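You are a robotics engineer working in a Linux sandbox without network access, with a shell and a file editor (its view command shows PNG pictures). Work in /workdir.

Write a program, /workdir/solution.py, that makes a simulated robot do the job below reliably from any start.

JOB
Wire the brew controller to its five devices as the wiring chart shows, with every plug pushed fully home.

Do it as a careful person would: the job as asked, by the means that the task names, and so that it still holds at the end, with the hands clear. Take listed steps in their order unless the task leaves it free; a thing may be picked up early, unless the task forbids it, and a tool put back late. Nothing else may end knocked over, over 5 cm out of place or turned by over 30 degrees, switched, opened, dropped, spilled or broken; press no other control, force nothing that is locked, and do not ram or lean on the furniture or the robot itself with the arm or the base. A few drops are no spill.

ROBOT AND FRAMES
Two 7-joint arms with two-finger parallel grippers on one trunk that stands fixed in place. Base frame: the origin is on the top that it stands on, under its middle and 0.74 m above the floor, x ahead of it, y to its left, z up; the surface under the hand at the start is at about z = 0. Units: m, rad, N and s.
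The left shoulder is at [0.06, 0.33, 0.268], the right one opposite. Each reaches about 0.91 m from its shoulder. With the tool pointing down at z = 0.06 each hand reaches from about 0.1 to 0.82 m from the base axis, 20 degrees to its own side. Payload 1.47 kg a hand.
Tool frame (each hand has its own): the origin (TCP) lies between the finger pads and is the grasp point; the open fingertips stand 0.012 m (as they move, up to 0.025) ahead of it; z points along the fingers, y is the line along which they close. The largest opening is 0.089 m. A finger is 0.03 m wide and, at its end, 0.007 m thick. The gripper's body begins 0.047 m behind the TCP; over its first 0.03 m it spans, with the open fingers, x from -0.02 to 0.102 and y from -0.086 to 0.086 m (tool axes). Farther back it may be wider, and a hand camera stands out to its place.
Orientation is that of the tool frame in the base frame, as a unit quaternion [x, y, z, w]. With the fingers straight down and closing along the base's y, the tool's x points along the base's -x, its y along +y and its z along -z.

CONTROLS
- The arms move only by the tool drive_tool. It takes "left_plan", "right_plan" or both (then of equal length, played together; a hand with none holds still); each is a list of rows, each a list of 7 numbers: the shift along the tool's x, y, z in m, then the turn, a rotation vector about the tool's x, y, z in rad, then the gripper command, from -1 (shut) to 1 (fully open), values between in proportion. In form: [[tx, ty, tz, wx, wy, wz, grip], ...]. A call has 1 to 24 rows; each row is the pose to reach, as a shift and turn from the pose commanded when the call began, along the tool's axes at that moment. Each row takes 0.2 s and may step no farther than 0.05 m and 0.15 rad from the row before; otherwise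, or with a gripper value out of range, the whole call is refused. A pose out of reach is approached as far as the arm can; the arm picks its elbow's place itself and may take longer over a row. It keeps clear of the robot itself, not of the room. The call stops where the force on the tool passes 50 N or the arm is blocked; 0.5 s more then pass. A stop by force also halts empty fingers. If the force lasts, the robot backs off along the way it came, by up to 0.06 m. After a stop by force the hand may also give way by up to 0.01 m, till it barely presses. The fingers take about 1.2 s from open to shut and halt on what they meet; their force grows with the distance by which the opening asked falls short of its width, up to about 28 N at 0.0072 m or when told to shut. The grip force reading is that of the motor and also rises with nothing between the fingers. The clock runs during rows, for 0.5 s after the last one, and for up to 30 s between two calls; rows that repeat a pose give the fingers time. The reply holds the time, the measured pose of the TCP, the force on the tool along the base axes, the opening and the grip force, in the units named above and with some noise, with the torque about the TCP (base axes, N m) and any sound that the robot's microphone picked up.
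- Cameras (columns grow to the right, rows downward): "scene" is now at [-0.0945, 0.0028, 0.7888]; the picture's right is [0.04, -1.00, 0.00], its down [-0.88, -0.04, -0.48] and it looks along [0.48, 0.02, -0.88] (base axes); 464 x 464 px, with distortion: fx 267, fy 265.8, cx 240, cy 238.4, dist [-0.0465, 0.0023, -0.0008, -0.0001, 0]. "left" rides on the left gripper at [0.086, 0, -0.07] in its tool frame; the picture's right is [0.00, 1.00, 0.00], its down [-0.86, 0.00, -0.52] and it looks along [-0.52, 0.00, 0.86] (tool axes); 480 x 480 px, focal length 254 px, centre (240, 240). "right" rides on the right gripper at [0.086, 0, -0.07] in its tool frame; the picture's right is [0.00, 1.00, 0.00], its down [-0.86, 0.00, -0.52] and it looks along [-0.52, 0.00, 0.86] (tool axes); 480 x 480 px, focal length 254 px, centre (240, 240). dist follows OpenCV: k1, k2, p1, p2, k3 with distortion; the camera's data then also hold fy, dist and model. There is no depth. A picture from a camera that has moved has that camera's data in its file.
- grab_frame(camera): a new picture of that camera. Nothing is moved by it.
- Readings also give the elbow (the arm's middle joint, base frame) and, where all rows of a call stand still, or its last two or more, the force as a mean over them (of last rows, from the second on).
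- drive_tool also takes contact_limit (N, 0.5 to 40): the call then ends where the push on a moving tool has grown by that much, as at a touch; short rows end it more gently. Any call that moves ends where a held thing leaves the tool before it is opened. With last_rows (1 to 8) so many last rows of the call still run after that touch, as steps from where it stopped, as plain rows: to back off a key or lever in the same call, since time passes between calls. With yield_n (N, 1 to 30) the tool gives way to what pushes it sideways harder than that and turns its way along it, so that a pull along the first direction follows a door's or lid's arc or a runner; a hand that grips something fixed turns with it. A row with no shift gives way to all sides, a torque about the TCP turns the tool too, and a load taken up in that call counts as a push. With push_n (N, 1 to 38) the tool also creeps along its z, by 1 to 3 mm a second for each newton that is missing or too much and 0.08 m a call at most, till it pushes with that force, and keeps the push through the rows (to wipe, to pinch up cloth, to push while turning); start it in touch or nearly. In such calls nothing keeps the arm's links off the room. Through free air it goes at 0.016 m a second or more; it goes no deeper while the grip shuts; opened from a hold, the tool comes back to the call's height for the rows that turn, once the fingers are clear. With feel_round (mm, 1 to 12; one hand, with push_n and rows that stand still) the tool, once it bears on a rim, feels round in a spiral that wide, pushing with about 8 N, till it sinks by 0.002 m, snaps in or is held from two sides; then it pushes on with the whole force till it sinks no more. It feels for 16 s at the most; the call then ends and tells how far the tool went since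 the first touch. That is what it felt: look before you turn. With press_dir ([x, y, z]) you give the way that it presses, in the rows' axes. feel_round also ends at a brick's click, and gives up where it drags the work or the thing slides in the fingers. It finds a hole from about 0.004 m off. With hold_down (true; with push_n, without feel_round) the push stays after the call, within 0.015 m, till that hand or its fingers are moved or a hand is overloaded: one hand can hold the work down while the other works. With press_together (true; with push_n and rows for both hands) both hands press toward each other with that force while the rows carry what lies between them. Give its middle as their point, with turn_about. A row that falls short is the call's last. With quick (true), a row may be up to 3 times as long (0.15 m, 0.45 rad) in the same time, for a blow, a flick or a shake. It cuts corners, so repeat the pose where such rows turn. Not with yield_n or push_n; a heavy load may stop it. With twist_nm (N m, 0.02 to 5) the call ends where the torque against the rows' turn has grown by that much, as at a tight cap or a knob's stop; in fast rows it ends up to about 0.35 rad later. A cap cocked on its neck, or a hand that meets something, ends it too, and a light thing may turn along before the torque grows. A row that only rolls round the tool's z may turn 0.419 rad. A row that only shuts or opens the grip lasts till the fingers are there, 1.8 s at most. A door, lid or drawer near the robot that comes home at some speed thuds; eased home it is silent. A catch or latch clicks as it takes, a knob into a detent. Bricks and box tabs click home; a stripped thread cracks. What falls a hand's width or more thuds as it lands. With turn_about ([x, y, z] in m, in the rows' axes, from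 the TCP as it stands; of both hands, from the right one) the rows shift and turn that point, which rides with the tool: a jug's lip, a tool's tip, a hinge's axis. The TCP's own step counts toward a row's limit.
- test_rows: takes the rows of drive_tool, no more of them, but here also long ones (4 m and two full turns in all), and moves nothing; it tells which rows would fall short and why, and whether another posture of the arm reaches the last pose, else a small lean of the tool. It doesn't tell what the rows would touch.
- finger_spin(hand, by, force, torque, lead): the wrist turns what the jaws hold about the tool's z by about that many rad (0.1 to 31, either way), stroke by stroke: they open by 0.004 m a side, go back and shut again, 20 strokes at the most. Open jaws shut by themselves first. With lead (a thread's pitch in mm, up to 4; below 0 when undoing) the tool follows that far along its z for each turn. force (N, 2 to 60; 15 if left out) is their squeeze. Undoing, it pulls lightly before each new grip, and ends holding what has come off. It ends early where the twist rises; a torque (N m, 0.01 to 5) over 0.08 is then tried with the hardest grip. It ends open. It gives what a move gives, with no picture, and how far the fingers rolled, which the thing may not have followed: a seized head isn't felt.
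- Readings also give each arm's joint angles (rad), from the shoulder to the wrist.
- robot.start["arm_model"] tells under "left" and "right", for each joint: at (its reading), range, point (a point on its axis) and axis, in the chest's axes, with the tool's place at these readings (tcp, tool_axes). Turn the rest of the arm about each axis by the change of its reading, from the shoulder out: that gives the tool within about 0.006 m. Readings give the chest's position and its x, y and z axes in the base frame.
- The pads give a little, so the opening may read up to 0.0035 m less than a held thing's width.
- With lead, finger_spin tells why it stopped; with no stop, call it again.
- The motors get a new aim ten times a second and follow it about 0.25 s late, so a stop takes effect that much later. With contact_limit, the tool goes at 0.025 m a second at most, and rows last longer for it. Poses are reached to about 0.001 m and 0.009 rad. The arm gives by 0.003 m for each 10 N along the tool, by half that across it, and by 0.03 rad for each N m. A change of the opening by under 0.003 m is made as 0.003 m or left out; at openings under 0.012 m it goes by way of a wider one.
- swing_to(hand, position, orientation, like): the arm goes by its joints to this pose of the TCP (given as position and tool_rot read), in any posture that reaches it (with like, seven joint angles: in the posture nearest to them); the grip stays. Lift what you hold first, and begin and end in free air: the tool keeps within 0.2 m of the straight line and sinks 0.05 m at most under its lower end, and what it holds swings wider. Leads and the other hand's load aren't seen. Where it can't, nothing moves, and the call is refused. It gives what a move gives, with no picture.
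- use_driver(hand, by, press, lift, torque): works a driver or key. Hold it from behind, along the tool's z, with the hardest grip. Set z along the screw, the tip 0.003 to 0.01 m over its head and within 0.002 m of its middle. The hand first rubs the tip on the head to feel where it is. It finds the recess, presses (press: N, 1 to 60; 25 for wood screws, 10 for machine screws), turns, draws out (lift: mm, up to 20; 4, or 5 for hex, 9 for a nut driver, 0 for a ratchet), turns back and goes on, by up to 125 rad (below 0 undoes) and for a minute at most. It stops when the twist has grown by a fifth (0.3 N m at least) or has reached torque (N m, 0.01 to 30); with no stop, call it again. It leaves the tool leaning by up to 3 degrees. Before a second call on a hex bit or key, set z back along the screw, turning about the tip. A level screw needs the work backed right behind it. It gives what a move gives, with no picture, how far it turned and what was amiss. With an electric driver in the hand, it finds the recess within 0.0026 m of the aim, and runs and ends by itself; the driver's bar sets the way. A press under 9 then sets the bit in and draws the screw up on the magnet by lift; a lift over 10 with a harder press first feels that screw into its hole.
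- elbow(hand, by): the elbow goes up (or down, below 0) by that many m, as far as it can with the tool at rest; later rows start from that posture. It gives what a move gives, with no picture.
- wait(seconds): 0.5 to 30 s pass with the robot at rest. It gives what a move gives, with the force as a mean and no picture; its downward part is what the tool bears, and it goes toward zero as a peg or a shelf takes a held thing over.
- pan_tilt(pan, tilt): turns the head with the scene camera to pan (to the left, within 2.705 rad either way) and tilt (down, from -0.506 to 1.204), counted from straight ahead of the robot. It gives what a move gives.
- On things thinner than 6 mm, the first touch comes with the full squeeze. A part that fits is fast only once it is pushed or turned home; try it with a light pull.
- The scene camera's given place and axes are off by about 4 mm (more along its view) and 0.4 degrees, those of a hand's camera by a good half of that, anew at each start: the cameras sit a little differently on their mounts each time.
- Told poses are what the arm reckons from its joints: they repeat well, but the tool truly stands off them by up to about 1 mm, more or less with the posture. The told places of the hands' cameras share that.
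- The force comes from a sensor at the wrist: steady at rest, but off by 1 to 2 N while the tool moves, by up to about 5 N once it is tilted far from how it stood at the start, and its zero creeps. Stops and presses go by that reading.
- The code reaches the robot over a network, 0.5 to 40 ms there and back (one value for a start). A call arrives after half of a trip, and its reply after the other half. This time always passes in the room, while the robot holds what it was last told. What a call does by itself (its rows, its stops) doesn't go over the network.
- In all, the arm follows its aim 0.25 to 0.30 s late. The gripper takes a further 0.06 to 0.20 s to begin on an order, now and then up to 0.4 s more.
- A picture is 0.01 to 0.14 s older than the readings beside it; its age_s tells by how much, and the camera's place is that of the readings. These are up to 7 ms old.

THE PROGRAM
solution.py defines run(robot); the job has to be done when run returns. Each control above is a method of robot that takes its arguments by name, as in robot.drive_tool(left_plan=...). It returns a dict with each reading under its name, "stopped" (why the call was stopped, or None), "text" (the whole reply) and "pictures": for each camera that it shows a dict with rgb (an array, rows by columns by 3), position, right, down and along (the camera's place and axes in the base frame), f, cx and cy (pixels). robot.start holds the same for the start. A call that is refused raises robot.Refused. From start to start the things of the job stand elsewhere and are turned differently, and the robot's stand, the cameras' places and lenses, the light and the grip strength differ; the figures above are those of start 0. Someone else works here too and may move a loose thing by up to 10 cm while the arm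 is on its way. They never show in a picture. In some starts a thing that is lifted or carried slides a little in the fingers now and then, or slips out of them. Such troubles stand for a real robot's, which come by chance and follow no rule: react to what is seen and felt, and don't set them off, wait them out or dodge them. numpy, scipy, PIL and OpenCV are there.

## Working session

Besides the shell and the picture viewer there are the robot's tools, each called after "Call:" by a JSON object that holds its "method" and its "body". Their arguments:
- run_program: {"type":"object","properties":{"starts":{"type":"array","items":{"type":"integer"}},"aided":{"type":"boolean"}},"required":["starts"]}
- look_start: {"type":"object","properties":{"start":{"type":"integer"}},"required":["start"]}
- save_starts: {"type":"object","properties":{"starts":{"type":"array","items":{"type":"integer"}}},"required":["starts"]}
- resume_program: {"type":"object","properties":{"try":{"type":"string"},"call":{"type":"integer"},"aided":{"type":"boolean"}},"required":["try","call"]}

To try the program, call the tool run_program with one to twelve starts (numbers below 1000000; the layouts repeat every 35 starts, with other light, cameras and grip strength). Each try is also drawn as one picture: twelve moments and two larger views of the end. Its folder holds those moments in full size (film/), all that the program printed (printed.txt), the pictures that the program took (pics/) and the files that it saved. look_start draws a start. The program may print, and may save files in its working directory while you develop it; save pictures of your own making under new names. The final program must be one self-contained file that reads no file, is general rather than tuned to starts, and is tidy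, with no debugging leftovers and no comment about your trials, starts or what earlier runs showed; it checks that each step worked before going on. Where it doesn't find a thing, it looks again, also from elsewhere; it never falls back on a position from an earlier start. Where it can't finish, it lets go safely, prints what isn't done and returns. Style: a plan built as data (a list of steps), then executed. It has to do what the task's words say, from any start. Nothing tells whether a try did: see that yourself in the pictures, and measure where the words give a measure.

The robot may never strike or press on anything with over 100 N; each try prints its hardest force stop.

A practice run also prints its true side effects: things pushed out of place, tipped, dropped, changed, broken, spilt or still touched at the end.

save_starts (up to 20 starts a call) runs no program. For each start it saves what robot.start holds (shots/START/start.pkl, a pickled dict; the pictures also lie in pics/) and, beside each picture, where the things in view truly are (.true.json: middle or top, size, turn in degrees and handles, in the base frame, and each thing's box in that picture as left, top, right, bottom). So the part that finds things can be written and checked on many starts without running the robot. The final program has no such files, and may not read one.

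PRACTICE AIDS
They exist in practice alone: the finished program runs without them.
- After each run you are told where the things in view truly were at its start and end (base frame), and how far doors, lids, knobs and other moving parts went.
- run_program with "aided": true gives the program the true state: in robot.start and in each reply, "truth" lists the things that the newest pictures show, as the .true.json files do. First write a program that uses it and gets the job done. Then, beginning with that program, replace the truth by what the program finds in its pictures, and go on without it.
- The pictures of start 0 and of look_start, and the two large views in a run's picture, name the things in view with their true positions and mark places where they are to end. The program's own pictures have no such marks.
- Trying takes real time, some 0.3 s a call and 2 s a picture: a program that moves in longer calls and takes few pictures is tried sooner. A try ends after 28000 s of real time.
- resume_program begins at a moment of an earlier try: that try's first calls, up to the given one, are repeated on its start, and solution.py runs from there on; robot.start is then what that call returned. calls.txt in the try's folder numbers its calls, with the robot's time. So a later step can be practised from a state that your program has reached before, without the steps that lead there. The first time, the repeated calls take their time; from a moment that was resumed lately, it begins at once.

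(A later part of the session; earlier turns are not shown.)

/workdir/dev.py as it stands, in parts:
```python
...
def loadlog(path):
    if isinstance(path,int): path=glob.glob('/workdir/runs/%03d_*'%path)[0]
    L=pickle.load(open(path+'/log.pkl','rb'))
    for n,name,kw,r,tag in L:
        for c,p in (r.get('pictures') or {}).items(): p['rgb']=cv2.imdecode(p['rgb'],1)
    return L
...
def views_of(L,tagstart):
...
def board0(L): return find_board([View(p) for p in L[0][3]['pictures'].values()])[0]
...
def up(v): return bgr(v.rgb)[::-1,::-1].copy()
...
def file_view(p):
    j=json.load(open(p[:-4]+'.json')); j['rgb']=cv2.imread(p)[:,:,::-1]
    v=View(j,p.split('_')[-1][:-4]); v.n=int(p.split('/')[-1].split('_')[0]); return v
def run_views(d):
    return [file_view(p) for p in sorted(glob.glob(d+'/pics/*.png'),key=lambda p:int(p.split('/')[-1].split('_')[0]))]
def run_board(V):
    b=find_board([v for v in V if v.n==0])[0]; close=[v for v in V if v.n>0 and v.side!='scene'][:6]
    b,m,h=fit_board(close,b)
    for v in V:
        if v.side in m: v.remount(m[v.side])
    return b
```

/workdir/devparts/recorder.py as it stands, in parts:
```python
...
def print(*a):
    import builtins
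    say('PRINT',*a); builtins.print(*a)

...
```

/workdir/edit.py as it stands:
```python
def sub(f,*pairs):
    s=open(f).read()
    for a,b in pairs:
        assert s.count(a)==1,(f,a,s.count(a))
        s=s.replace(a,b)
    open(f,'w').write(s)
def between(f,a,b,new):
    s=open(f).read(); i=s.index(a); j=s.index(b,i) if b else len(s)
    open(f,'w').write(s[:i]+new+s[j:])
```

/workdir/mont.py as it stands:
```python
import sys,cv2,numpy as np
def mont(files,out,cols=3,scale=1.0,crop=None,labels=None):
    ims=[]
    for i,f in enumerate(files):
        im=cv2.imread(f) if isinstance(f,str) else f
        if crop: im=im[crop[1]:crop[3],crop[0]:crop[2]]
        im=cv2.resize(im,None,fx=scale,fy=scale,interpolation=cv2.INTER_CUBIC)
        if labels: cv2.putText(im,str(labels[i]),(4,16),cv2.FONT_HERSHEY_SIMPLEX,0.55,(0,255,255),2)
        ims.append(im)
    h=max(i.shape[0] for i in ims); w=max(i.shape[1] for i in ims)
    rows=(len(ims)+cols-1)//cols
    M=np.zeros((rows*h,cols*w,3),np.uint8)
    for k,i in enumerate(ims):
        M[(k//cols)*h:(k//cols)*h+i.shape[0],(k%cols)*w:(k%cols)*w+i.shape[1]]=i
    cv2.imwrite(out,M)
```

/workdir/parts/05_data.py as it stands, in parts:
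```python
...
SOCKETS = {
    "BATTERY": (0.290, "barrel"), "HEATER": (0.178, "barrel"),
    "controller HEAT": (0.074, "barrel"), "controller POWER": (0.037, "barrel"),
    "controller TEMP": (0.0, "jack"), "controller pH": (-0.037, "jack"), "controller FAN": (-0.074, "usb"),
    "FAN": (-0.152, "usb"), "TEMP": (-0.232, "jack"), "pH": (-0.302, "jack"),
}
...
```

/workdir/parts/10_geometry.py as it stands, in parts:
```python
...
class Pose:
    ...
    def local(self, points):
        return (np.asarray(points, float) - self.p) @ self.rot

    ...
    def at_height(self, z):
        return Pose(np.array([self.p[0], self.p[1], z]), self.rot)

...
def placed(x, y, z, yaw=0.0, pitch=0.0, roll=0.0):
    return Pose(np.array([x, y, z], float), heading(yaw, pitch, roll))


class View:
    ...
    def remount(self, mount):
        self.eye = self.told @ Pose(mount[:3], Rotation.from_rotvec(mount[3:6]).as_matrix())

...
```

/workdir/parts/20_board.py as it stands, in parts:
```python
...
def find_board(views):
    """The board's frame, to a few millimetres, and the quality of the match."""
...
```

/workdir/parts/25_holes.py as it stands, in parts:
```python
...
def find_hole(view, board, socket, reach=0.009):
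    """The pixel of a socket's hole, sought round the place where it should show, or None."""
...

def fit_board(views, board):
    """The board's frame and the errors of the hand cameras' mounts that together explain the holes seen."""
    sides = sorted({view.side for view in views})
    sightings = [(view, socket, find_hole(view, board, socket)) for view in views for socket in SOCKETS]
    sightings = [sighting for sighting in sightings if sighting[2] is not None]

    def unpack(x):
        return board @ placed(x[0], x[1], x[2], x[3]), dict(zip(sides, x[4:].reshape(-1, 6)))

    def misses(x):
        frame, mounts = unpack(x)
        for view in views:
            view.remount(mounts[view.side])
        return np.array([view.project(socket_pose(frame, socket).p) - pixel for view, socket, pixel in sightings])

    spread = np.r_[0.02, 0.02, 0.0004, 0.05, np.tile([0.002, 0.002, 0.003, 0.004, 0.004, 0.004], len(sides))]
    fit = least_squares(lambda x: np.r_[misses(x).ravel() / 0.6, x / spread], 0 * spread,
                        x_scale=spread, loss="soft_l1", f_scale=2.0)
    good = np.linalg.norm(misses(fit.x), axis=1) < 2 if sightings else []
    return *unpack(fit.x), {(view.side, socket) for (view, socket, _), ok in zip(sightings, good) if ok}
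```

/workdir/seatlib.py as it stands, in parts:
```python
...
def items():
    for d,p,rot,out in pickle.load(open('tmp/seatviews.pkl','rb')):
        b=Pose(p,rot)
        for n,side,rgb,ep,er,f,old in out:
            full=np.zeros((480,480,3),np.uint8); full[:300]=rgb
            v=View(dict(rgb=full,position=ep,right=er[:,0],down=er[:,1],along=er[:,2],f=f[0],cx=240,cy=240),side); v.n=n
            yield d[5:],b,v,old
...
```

View /workdir/tmp/a.png

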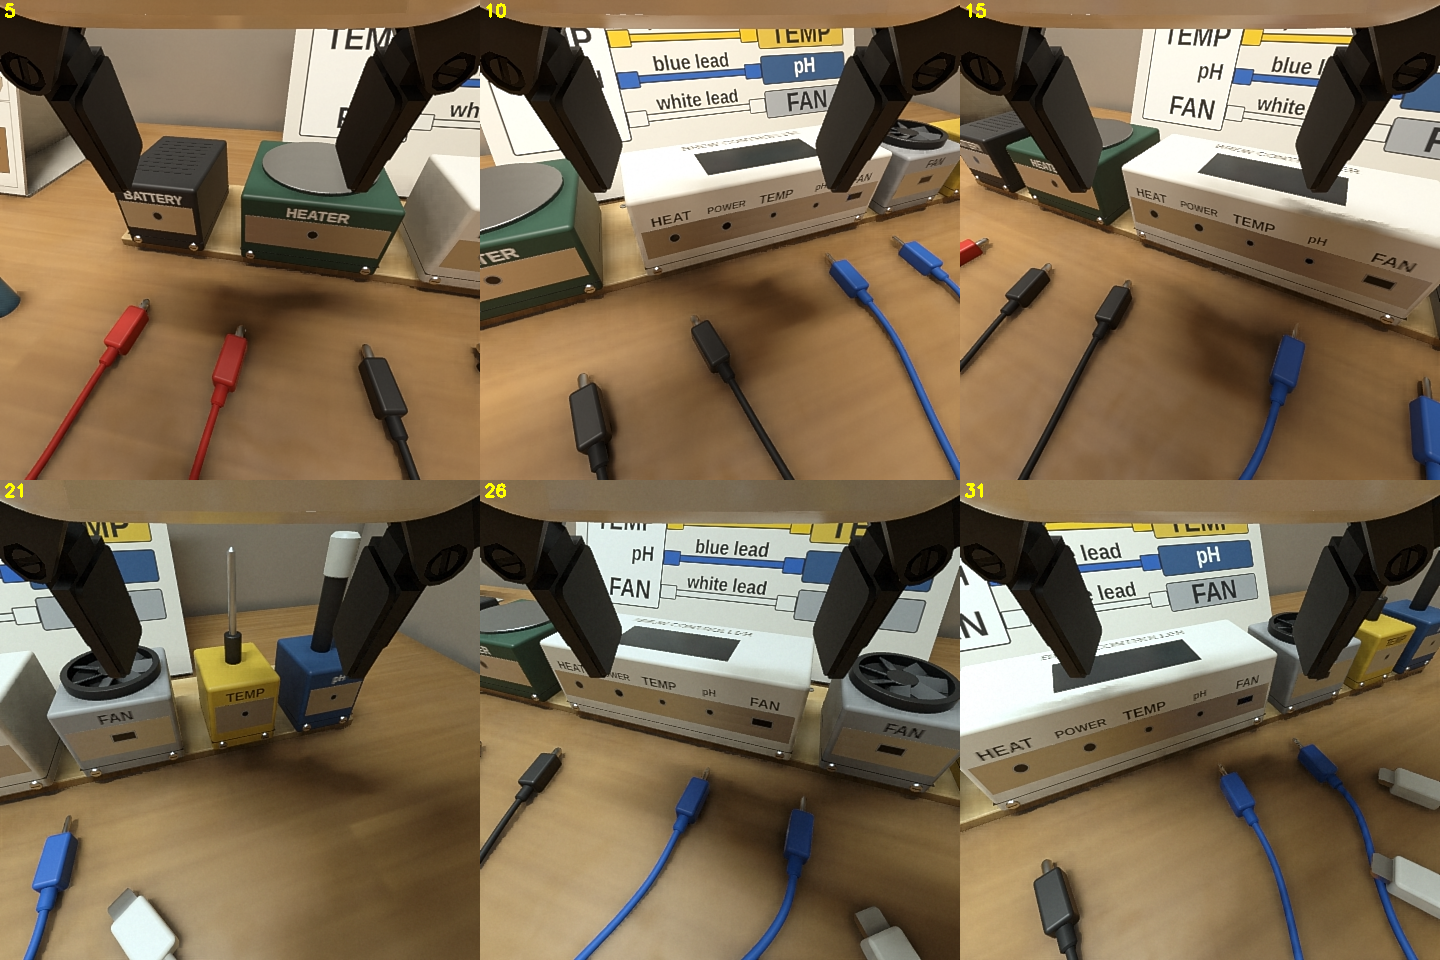

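```bash
cd /workdir && cat > t101.py <<'E'
from dev import *
d='runs/041_start202'
V=run_views(d)
close=[v for v in V if v.n>0 and v.side!='scene'][:6]
for x in (0.53,0.524,0.52,0.516,0.512,0.508,0.504,0.5):
    b=placed(x,0,0,0.008)
    t=time.time(); n=[sum(find_hole(v,b,s) is not None for s in SOCKETS) for v in close]; print(x,n,round(time.time()-t,2))
# rough errors over all saved starts
E=[]
for d in sorted(glob.glob('runs/03[1-4]_*')+glob.glob('runs/041_*')):
    V=[file_view(p) for p in glob.glob(d+'/pics/000_*.png')]
    if len(V)<3: continue
    b,m=find_board(V); face=min((0.414,0.464,0.514),key=lambda f:abs(f-b.p[0]))
    E.append((b.p[0]-face,b.p[1]-round(b.p[1]/0.05)*0.05,b.yaw,m))
E=np.array(E); print(len(E),E.mean(0),E.std(0),E.min(0),E.max(0))
E
python t101.py
```

```text
0.53 [1, 3, 0, 0, 0, 0] 0.07
0.524 [2, 5, 5, 0, 0, 0] 0.07
0.52 [2, 7, 6, 2, 4, 5] 0.07
0.516 [2, 7, 6, 3, 6, 5] 0.07
0.512 [2, 7, 6, 3, 6, 5] 0.07
0.508 [0, 0, 0, 3, 6, 5] 0.07
0.504 [0, 0, 0, 3, 5, 4] 0.07
0.5 [0, 0, 0, 0, 1, 0] 0.07
35 [ 0.0022  0.0011 -0.0089  0.7253] [0.0022 0.0016 0.0073 0.0207] [-0.002  -0.001  -0.024   0.6799] [0.01   0.004  0.008  0.7658]
```

```bash
cd /workdir && cat > t102.py <<'E'
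from dev import *
d='runs/041_start203'
L=[l.split() for l in open(d+'/calls.txt')]
s=''.join({'drive_tool':'d','swing_to':'s','grab_frame':'G'}.get(l[-1],'?') for l in L if l[0].isdigit())
for i in range(350,900,100): print(i,s[i:i+100])
V=run_views(d); b=run_board(V)
calls=[0,0,0]+[i+1 for i,c in enumerate(s) if c=='G']
C=[(c,v) for c,v in zip(calls,V) if v.side!='scene' and c>350 and b.local(v.eye.p)[2]<0.235]
print([(c,v.n,v.side[0]) for c,v in C])
mont([up(v)[100:420,90:390] for c,v in C[:30]],'tmp/a.png',6,0.85,None,[str(c) for c,v in C[:30]])
E
python t102.py; cp tmp/a.png tmp/b.png
```

```text
350 ddddddddddddddddddddddsdGssdGssdGsdGssssssdGssssssddGddddddddddddddddddddddddddddddddddddddddddddssd
450 GsdGssdGsdGsdGsdGsddGddddddddddddddddddddsdGssdGssdGsdGsdGssddGdddddddddddddddddddddddddddssssdGssss
550 ssdGsssdGssdGsdGsddGddddddddddddddddddddddddddssdGsdGssdGsdGssdGsssddGddddddddddddddddddddddddddsssd
650 GsdGssdGssdGssdGssddGddddddddddddddddddddddddddsdGsdGssdGsdGsdGsdGsddGddddddddddddddddddddssdGssdGss
750 dGssdGssdGsdGsddGddddddddddddddddddddddssdGssdGssdGssdGssdGsdGssddGddddddddddddddddddddddddddddddddd
850 dddddddsdGsdGssdGsdGsdGsdGsssddGddddddssdGsdGssdGsdGsdGsdGsssddGddddddddddssdGsdGssdGsssssdGsssssdGs
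[(403, 452, 'l'), (471, 523, 'r'), (513, 567, 'l'), (570, 626, 'l'), (620, 678, 'l'), (671, 730, 'l'), (720, 780, 'r'), (767, 829, 'r'), (817, 880, 'l'), (882, 947, 'l'), (914, 979, 'l'), (956, 1022, 'r'), (1000, 1067, 'r'), (1044, 1112, 'r'), (1089, 1158, 'r'), (1133, 1202, 'r'), (1178, 1248, 'r'), (1224, 1295, 'r'), (1268, 1339, 'r'), (1312, 1384, 'r'), (1356, 1429, 'r'), (1408, 1481, 'r')]
```

View /workdir/tmp/b.png

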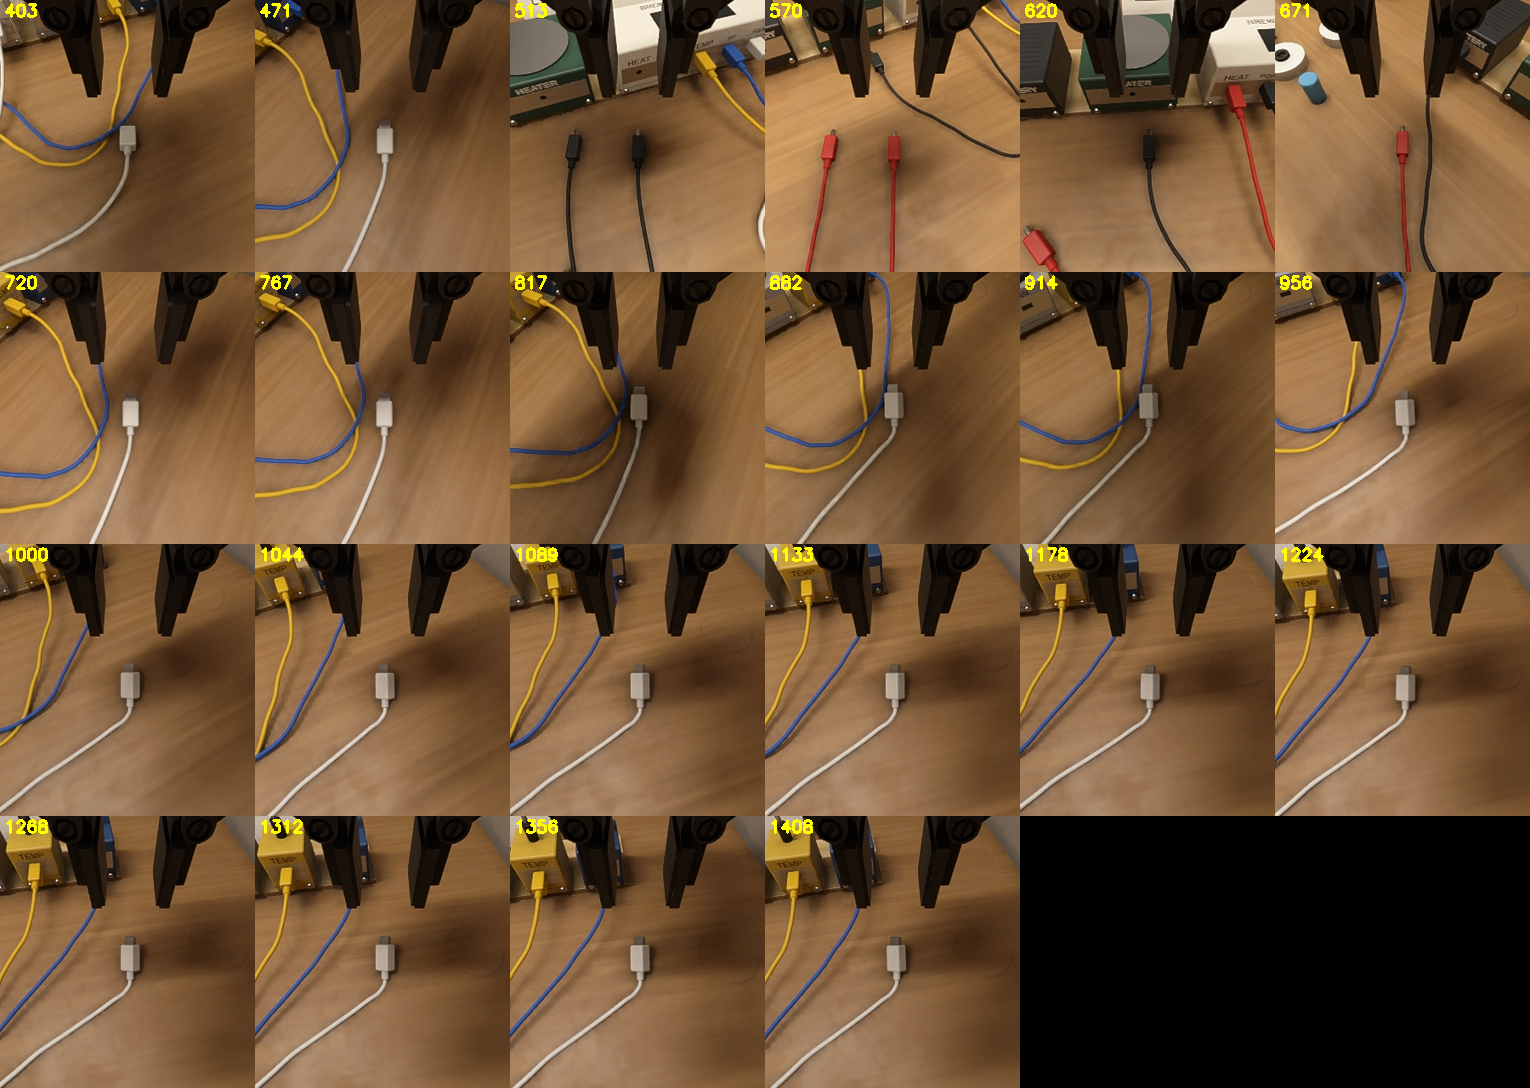

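```bash
cd /workdir && cat > t103.py <<'E'
from dev import *
d='runs/041_start203'
L=[l.split() for l in open(d+'/calls.txt')]
s=''.join({'drive_tool':'d','swing_to':'s','grab_frame':'G'}.get(l[-1],'?') for l in L if l[0].isdigit())
V=run_views(d); b=run_board(V)
calls=[0,0,0]+[i+1 for i,c in enumerate(s) if c=='G']
C=[(c,v) for c,v in zip(calls,V) if v.side!='scene' and c>40 and b.local(v.eye.p)[2]<0.235]
print([c for c,v in C])
sel=[(c,v) for c,v in C if 290<c<410 or c in (471,720,767,817,882,1000)]
ims=[cv2.resize(up(v)[215:305,205:275],None,fx=2.8,fy=2.8,interpolation=cv2.INTER_CUBIC) for c,v in sel]
mont(ims,'tmp/a.png',8,1,None,[str(c) for c,v in sel])
# overview of the white cord over time
S=[(c,v) for c,v in zip(calls,V) if v.side=='left' and abs(b.local(v.eye.p)[1])<0.02 and b.local(v.eye.p)[2]>0.3 and c<960]
print([c for c,v in S])
S=[S[i] for i in (0,3,4,5,6,7,8,len(S)-2)]
mont([up(v)[200:480,130:480] for c,v in S],'tmp/b.png',4,1.1,None,[str(c) for c,v in S])
a,bb=cv2.imread('tmp/a.png'),cv2.imread('tmp/b.png'); w=max(a.shape[1],bb.shape[1])
cv2.imwrite('tmp/a.png',np.vstack([np.pad(i,((0,0),(0,w-i.shape[1]),(0,0))) for i in (a,bb)]))
E
python t103.py
```

```text
[63, 118, 170, 291, 342, 403, 471, 513, 570, 620, 671, 720, 767, 817, 882, 914, 956, 1000, 1044, 1089, 1133, 1178, 1224, 1268, 1312, 1356, 1408]
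[37, 104, 154, 206, 240, 274, 327, 379, 454, 498, 554, 603, 654, 703, 748, 797, 863, 895, 931]
```

View /workdir/tmp/a.png

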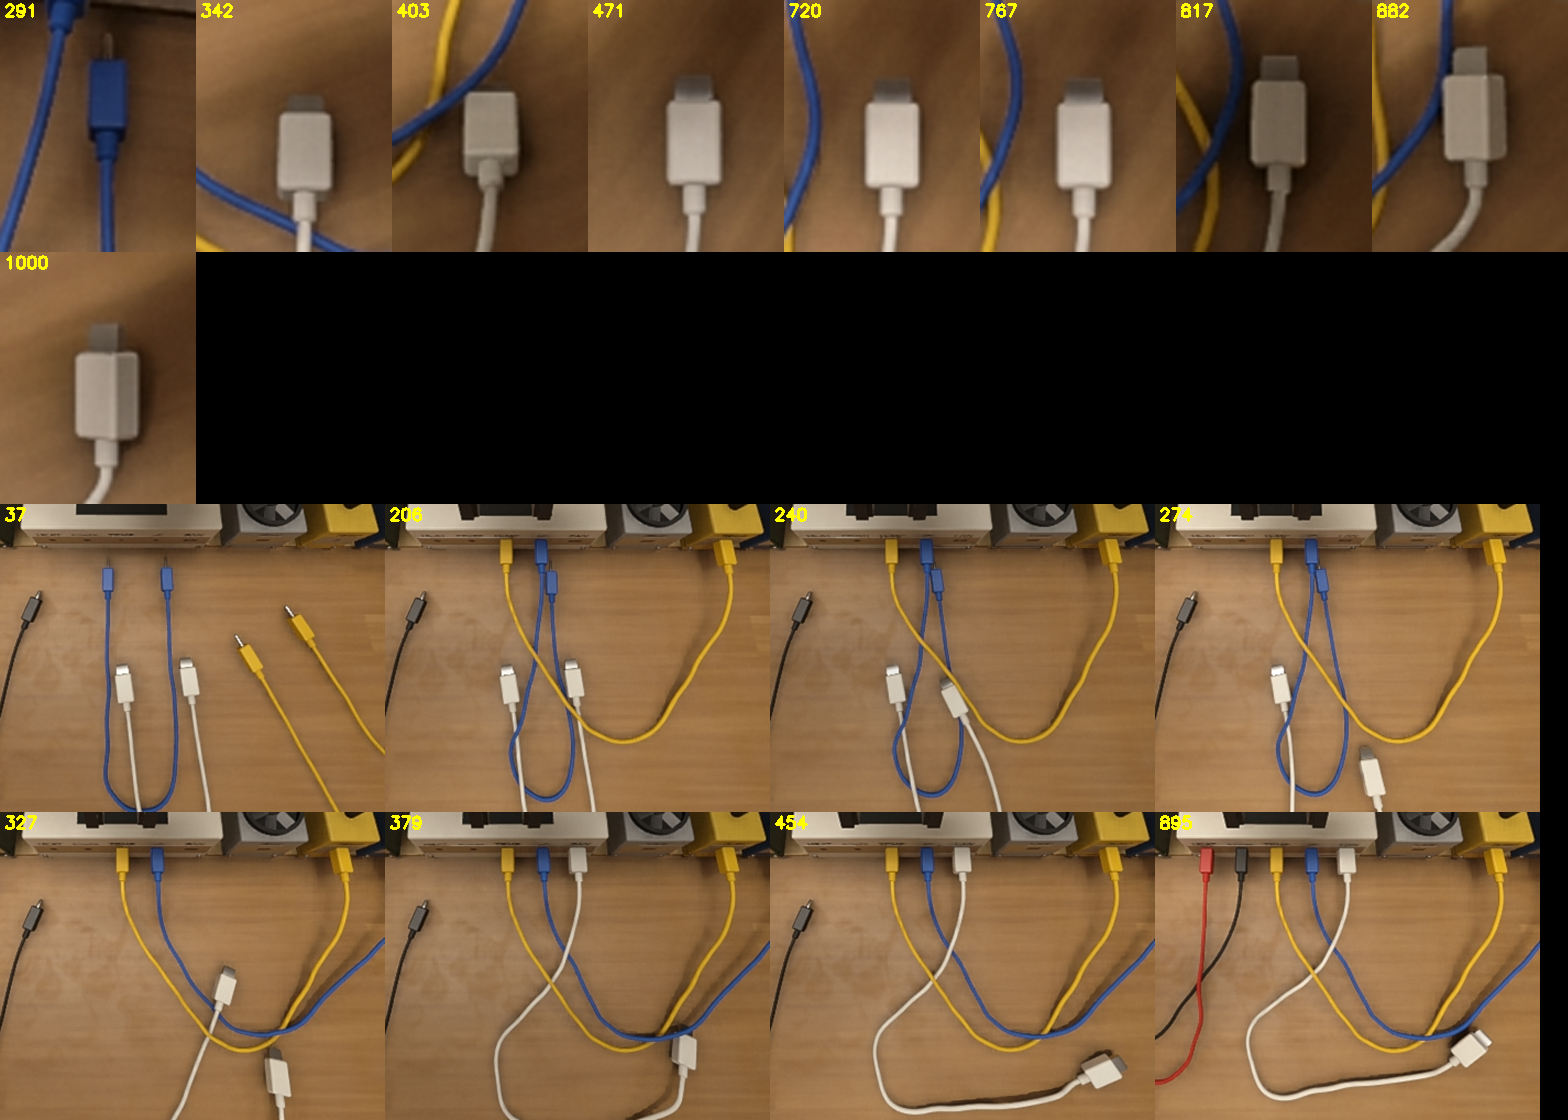

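```bash
cd /workdir && python - <<'E'
from edit import *
sub('parts/25_holes.py',
('''def fit_board(views, board):''','''def holes_in(view, board):
    """The sockets whose holes a picture shows, with their pixels; the board may be nearer or farther than thought."""
    found = [[(view, socket, find_hole(view, board @ placed(x, 0, 0), socket)) for socket in SOCKETS]
             for x in (0.0, -0.007, 0.007, -0.014, 0.014)]
    return max(([sighting for sighting in sightings if sighting[2] is not None] for sightings in found), key=len)


def fit_board(views, board):'''),
('''    sightings = [(view, socket, find_hole(view, board, socket)) for view in views for socket in SOCKETS]
    sightings = [sighting for sighting in sightings if sighting[2] is not None]
''','''    sightings = [sighting for view in views for sighting in holes_in(view, board)]
'''))
E
cat > t104.py <<'E'
from dev import *
rng=np.random.default_rng(0); R=[]
for d in sorted(glob.glob('runs/03[1-4]_*')+glob.glob('runs/041_*')):
    ps=sorted(glob.glob(d+'/pics/*.png'),key=lambda p:int(p.split('/')[-1].split('_')[0]))[:9]
    V=[file_view(p) for p in ps]
    if sum(v.n==0 for v in V)<3: continue
    b0=find_board([v for v in V if v.n==0])[0]; close=[v for v in V if v.n>0]
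    out=[]
    for k in range(4):
        for v in close: v.remount(np.zeros(6))
        b=b0 if k==0 else out[0][0].at_height(0)@placed(rng.uniform(-0.016,0.016),rng.uniform(-0.005,0.005),0,rng.uniform(-0.03,0.03))
        f,m,h=fit_board(close,b); out.append((f,min(sum(s==x for x,_ in h) for s in ('left','right'))))
    R.append((min(n for f,n in out),max(np.linalg.norm(f.p-out[0][0].p) for f,n in out)*1000))
    if R[-1][0]<5 or R[-1][1]>0.5 or '202' in d: print(d,[n for f,n in out],[np.round(f.p*1000,1).tolist() for f,n in out])
R=np.array(R); print(len(R),R.min(0),R.max(0))
E
python t104.py
echo "MOST_TRIES = 4" > devparts/_few.py; ./mkresume2.sh 041_start203 "['FAN']" "[]" devparts/_few.py
```

```text
runs/041_start202 [8, 8, 8, 8] [[515.4, -0.4, 0.0], [515.4, -0.4, 0.0], [515.4, -0.4, 0.0], [515.4, -0.4, 0.0]]
35 [6.     0.0046] [8.     0.2415]
1744 solution.py
```

Call:
{"method": "save_starts", "body": {"starts": [203]}}

```text
shots/203: start.pkl, pics/000_scene.true.json, pics/000_right.true.json, pics/000_left.true.json
```

Call:
{"method": "resume_program", "body": {"try": "041_start203", "call": 697, "aided": true}}

```text
start 203: the program ran to its end; ended at 1803 s after 331 calls; force stops 0; side effects: none; picture: runs/043_start203/film.png
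truly, at the start (base frame, m): red lead middle [0.246, 0.343, 0.003]; red plug middle [0.375, 0.312, 0.007], turned -118.0 degrees; red plug middle [0.343, 0.252, 0.007], turned -118.0 degrees; black lead middle [0.331, 0.212, 0.003]; black plug middle [0.467, 0.214, 0.007], turned -110.0 degrees; black plug middle [0.444, 0.151, 0.007], turned -110.0 degrees; blue lead middle [0.349, 0.03, 0.003]; blue plug middle [0.48, 0.066, 0.007], turned -89.0 degrees; blue plug middle [0.48, -0.002, 0.007], turned -89.0 degrees; white lead middle [0.24, -0.001, 0.004]; white plug middle [0.365, 0.047, 0.007], turned -82.0 degrees; white plug middle [0.371, -0.021, 0.007], turned -84.0 degrees; yellow lead middle [0.296, -0.177, 0.003]; yellow plug middle [0.396, -0.086, 0.007], turned -63.0 degrees; yellow plug middle [0.427, -0.147, 0.007], turned -63.0 degrees; airlock bell middle [0.355, 0.435, 0.019], turned -90.0 degrees
truly, at the end (base frame, m): red lead middle [0.376, 0.172, 0.02]; red plug middle [0.502, 0.228, 0.042], turned -90.0 degrees; red plug middle [0.501, 0.124, 0.041], turned -90.0 degrees; black lead middle [0.391, 0.208, 0.019]; black plug middle [0.502, 0.087, 0.042], turned -90.0 degrees; blue lead middle [0.393, -0.112, 0.02]; blue plug middle [0.504, 0.013, 0.042], turned -90.0 degrees; blue plug middle [0.504, -0.252, 0.042], turned -90.0 degrees; white lead middle [0.346, 0.024, 0.013]; white plug middle [0.501, -0.024, 0.042], turned -90.0 degrees; white plug middle [0.31, -0.106, 0.01], turned -153.0 degrees; yellow lead middle [0.387, -0.066, 0.02]; yellow plug middle [0.504, 0.05, 0.042], turned -90.0 degrees; yellow plug middle [0.504, -0.182, 0.042], turned -90.0 degrees; airlock bell middle [0.355, 0.435, 0.019], turned -90.0 degrees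; airlock bell middle [0.445, 0.435, 0.019], turned -90.0 degrees
The white plug for FAN needs another try: the plug doesn't go home.
The white plug for FAN needs another try: the plug doesn't go home.
The white plug for FAN needs another try: the plug doesn't go home.
The white plug for FAN needs another try: the plug doesn't go home.
Not done: the white lead is not in FAN.
```

```bash
cd /workdir && cut -c1-200 runs/043_start203/dev.txt | grep -v "^PRINT"; python - <<'E'
from dev import *
L=loadlog('runs/043_start203'); seen=None
for n,name,kw,r,tag in L:
    T=[t for t in (r.get('truth') or []) if t['name']=='white plug' and t['centre'][0]<0.499]
    if T and tag.startswith(('close','ready')): print(n,tag,{k:v for k,v in T[0].items() if k in ('centre','yaw','tilt','size')} , [k for k in T[0]] if seen is None else ''); seen=1
V=[v for v in views_of(L,'') if v.tag.startswith(('ready','side'))]
V=[v for v in V if v.tag.startswith('ready')][:2]+[v for v in V if v.tag.startswith('side')][:2]
mont([up(v) for v in V],'tmp/a.png',4,0.8,None,[f'{v.n} {v.tag}' for v in V])
E
```

```text
== 10 white FAN [-0.2007, -0.199] -1.12  unseen []
  choose 16 right cost 0.89 mess 0.03 grip -0.020     to None
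  seen white 0.82 tilt 108 err [-0.1, 1.4, -3.4] 0
  choose 20 right cost 0.66 mess 0.00 grip -0.020     to None
  gap 0.0168 [-0.0004, 0.0003, 0.0]
   touch [0.9, -0.3, 0.2] [0.1, 0.0, -0.2] [0.0, -0.4, 0.1] 
   felt [1.1, 1.7, -0.5] [0.1, 0.6, 0.3] [-6.7, -0.2, -1.0] 
== 53 white FAN [-0.2048, -0.1851] -1.13  unseen []
  choose 64 right cost 0.78 mess 0.01 grip -0.021    pitch -0.07 to None
  seen white 0.82 tilt 108 err [-0.9, 1.0, -3.4] 1
  choose 68 right cost 0.72 mess 0.01 grip -0.020    pitch -0.00 to None
  gap 0.0168 [-0.0, 0.0001, -0.0003]
   touch [0.4, -0.6, -0.7] [-0.1, 0.3, 0.0] [-0.2, 0.0, 0.1] 
   felt [0.4, 1.1, -1.2] [0.2, 1.0, 0.2] [-7.8, 0.1, -1.6] 
== 101 white FAN [-0.1982, -0.1802] -1.11  unseen []
  choose 112 left cost 1.76 mess 0.10 grip -0.032 tight   pitch -0.00 to None
  seen white 0.83 tilt 108 err [-0.3, 0.8, -3.4] 0
  choose 117 left cost 1.67 mess 0.10 grip -0.032 tight   pitch -0.00 to None
  gap 0.0168 [0.0001, -0.0, 0.0]
   touch [0.1, -0.4, 0.3] [-0.0, 0.2, -0.1] [-0.2, 0.0, -0.2] 
   felt [1.9, -1.1, -0.9] [-1.3, 0.5, -0.3] [-8.2, -1.7, 1.0] 
== 148 white FAN [-0.2038, -0.1718] -1.14  unseen []
  choose 157 right cost 1.62 mess 0.07 grip -0.032 tight    to None
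  seen white 0.83 tilt 108 err [-0.6, 1.3, -3.4] 1
  choose 161 right cost 1.75 mess 0.08 grip -0.026 tight (0.0, -0.012, 0.013)   to None
  gap 0.0172 [-0.001, 0.0009, -0.0003]
   touch [-1.3, 0.3, 0.0] [-0.1, 0.2, 0.2] [-0.7, 0.1, 0.2] 
   felt [-0.4, 1.0, -0.4] [-0.0, 0.8, 0.4] [-6.9, 0.1, -0.9] 
20 close white {'centre': [0.311, -0.14, 0.01], 'size': [0.017, 0.013, 0.045], 'yaw': -150.0, 'tilt': 108} ['name', 'centre', 'size', 'yaw', 'tilt', 'foot_top_z']
33 ready white {'centre': [0.483, -0.101, 0.046], 'size': [0.017, 0.013, 0.045], 'yaw': -90.0, 'tilt': 108} 
68 close white {'centre': [0.307, -0.126, 0.01], 'size': [0.017, 0.013, 0.045], 'yaw': -151.0, 'tilt': 108} 
81 ready white {'centre': [0.485, -0.101, 0.045], 'size': [0.017, 0.013, 0.045], 'yaw': -90.0, 'tilt': 108} 
117 close white {'centre': [0.313, -0.121, 0.01], 'size': [0.017, 0.013, 0.045], 'yaw': -151.0, 'tilt': 108} 
130 ready white {'centre': [0.485, -0.101, 0.046], 'size': [0.017, 0.013, 0.045], 'yaw': -90.0, 'tilt': 109} 
161 close white {'centre': [0.308, -0.113, 0.01], 'size': [0.017, 0.013, 0.045], 'yaw': -153.0, 'tilt': 108} 
176 ready white {'centre': [0.486, -0.1, 0.046], 'size': [0.017, 0.013, 0.045], 'yaw': -90.0, 'tilt': 108} 
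```

View /workdir/tmp/a.png

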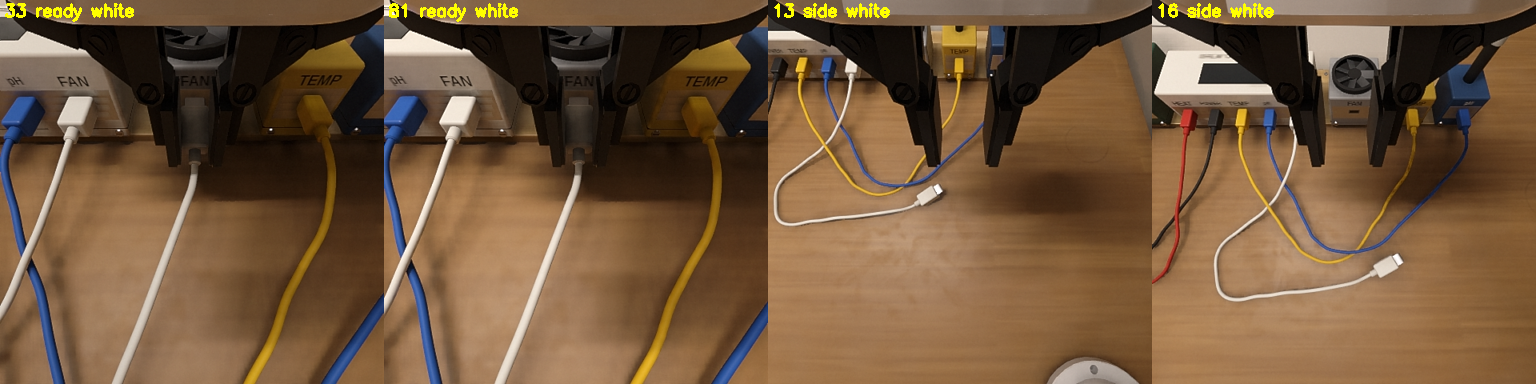

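```bash
cd /workdir && cat > t105.py <<'E'
from dev import *
from multiprocessing import Pool
def one(d):
    try: L=loadlog(d)
    except Exception as e: return []
    if not any(r.get('truth') for *_,r,t in L): return []
    A=views_of(L,'')
    H=[v for v in A if v.tag=='holes'][:6]
    if len(H)==6: b,m,h=fit_board(H,board0(L))
    elif d.endswith('203'):
        V=[file_view(p) for p in sorted(glob.glob('runs/041_start203/pics/*.png'),key=lambda p:int(p.split('/')[-1].split('_')[0]))[:9]]
        b,m,h=fit_board(V[3:],find_board(V[:3])[0])
    else: return []
    for v in A:
        if v.side in m: v.remount(m[v.side])
    out=[]
    for i,v in enumerate(A):
        if not v.tag.startswith('close') or i<2 or not (A[i-1].tag.startswith('side') and A[i-2].tag.startswith('side')): continue
        colour=v.tag.split()[1]; T=[t for t in v.reply.get('truth') or [] if t['name']==colour+' plug']
        if not T: continue
        t=min(T,key=lambda t:np.linalg.norm(np.array(t['centre'][:2])-v.hand.p[:2]))
        if np.linalg.norm(np.array(t['centre'][:2])-v.hand.p[:2])>0.04: continue
        j=i
        while A[j-1].tag.startswith('side'): j-=1
        out.append((d[5:],v.n,colour,t,b,[(w.rgb.astype(np.uint8),w.eye,w.focal,w.centre) for w in A[j:i+1]]))
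    return out
if __name__=='__main__':
    R=sum(Pool(4).map(one,sorted(glob.glob('runs/0*'))),[])
    pickle.dump(R,open('tmp/cases.pkl','wb')); print(len(R))
    import collections
    print(sorted(collections.Counter(r[3]['tilt'] for r in R).items()))
E
nproc; time python t105.py
```

```text
2
626
[(54, 1), (60, 1), (65, 1), (66, 1), (68, 1), (69, 3), (71, 1), (78, 2), (79, 1), (80, 4), (81, 4), (82, 1), (84, 2), (85, 1), (86, 2), (87, 11), (88, 12), (89, 14), (90, 558), (93, 1), (108, 4)]
real	1m24.923s
user	2m29.119s
sys	0m10.807s
```

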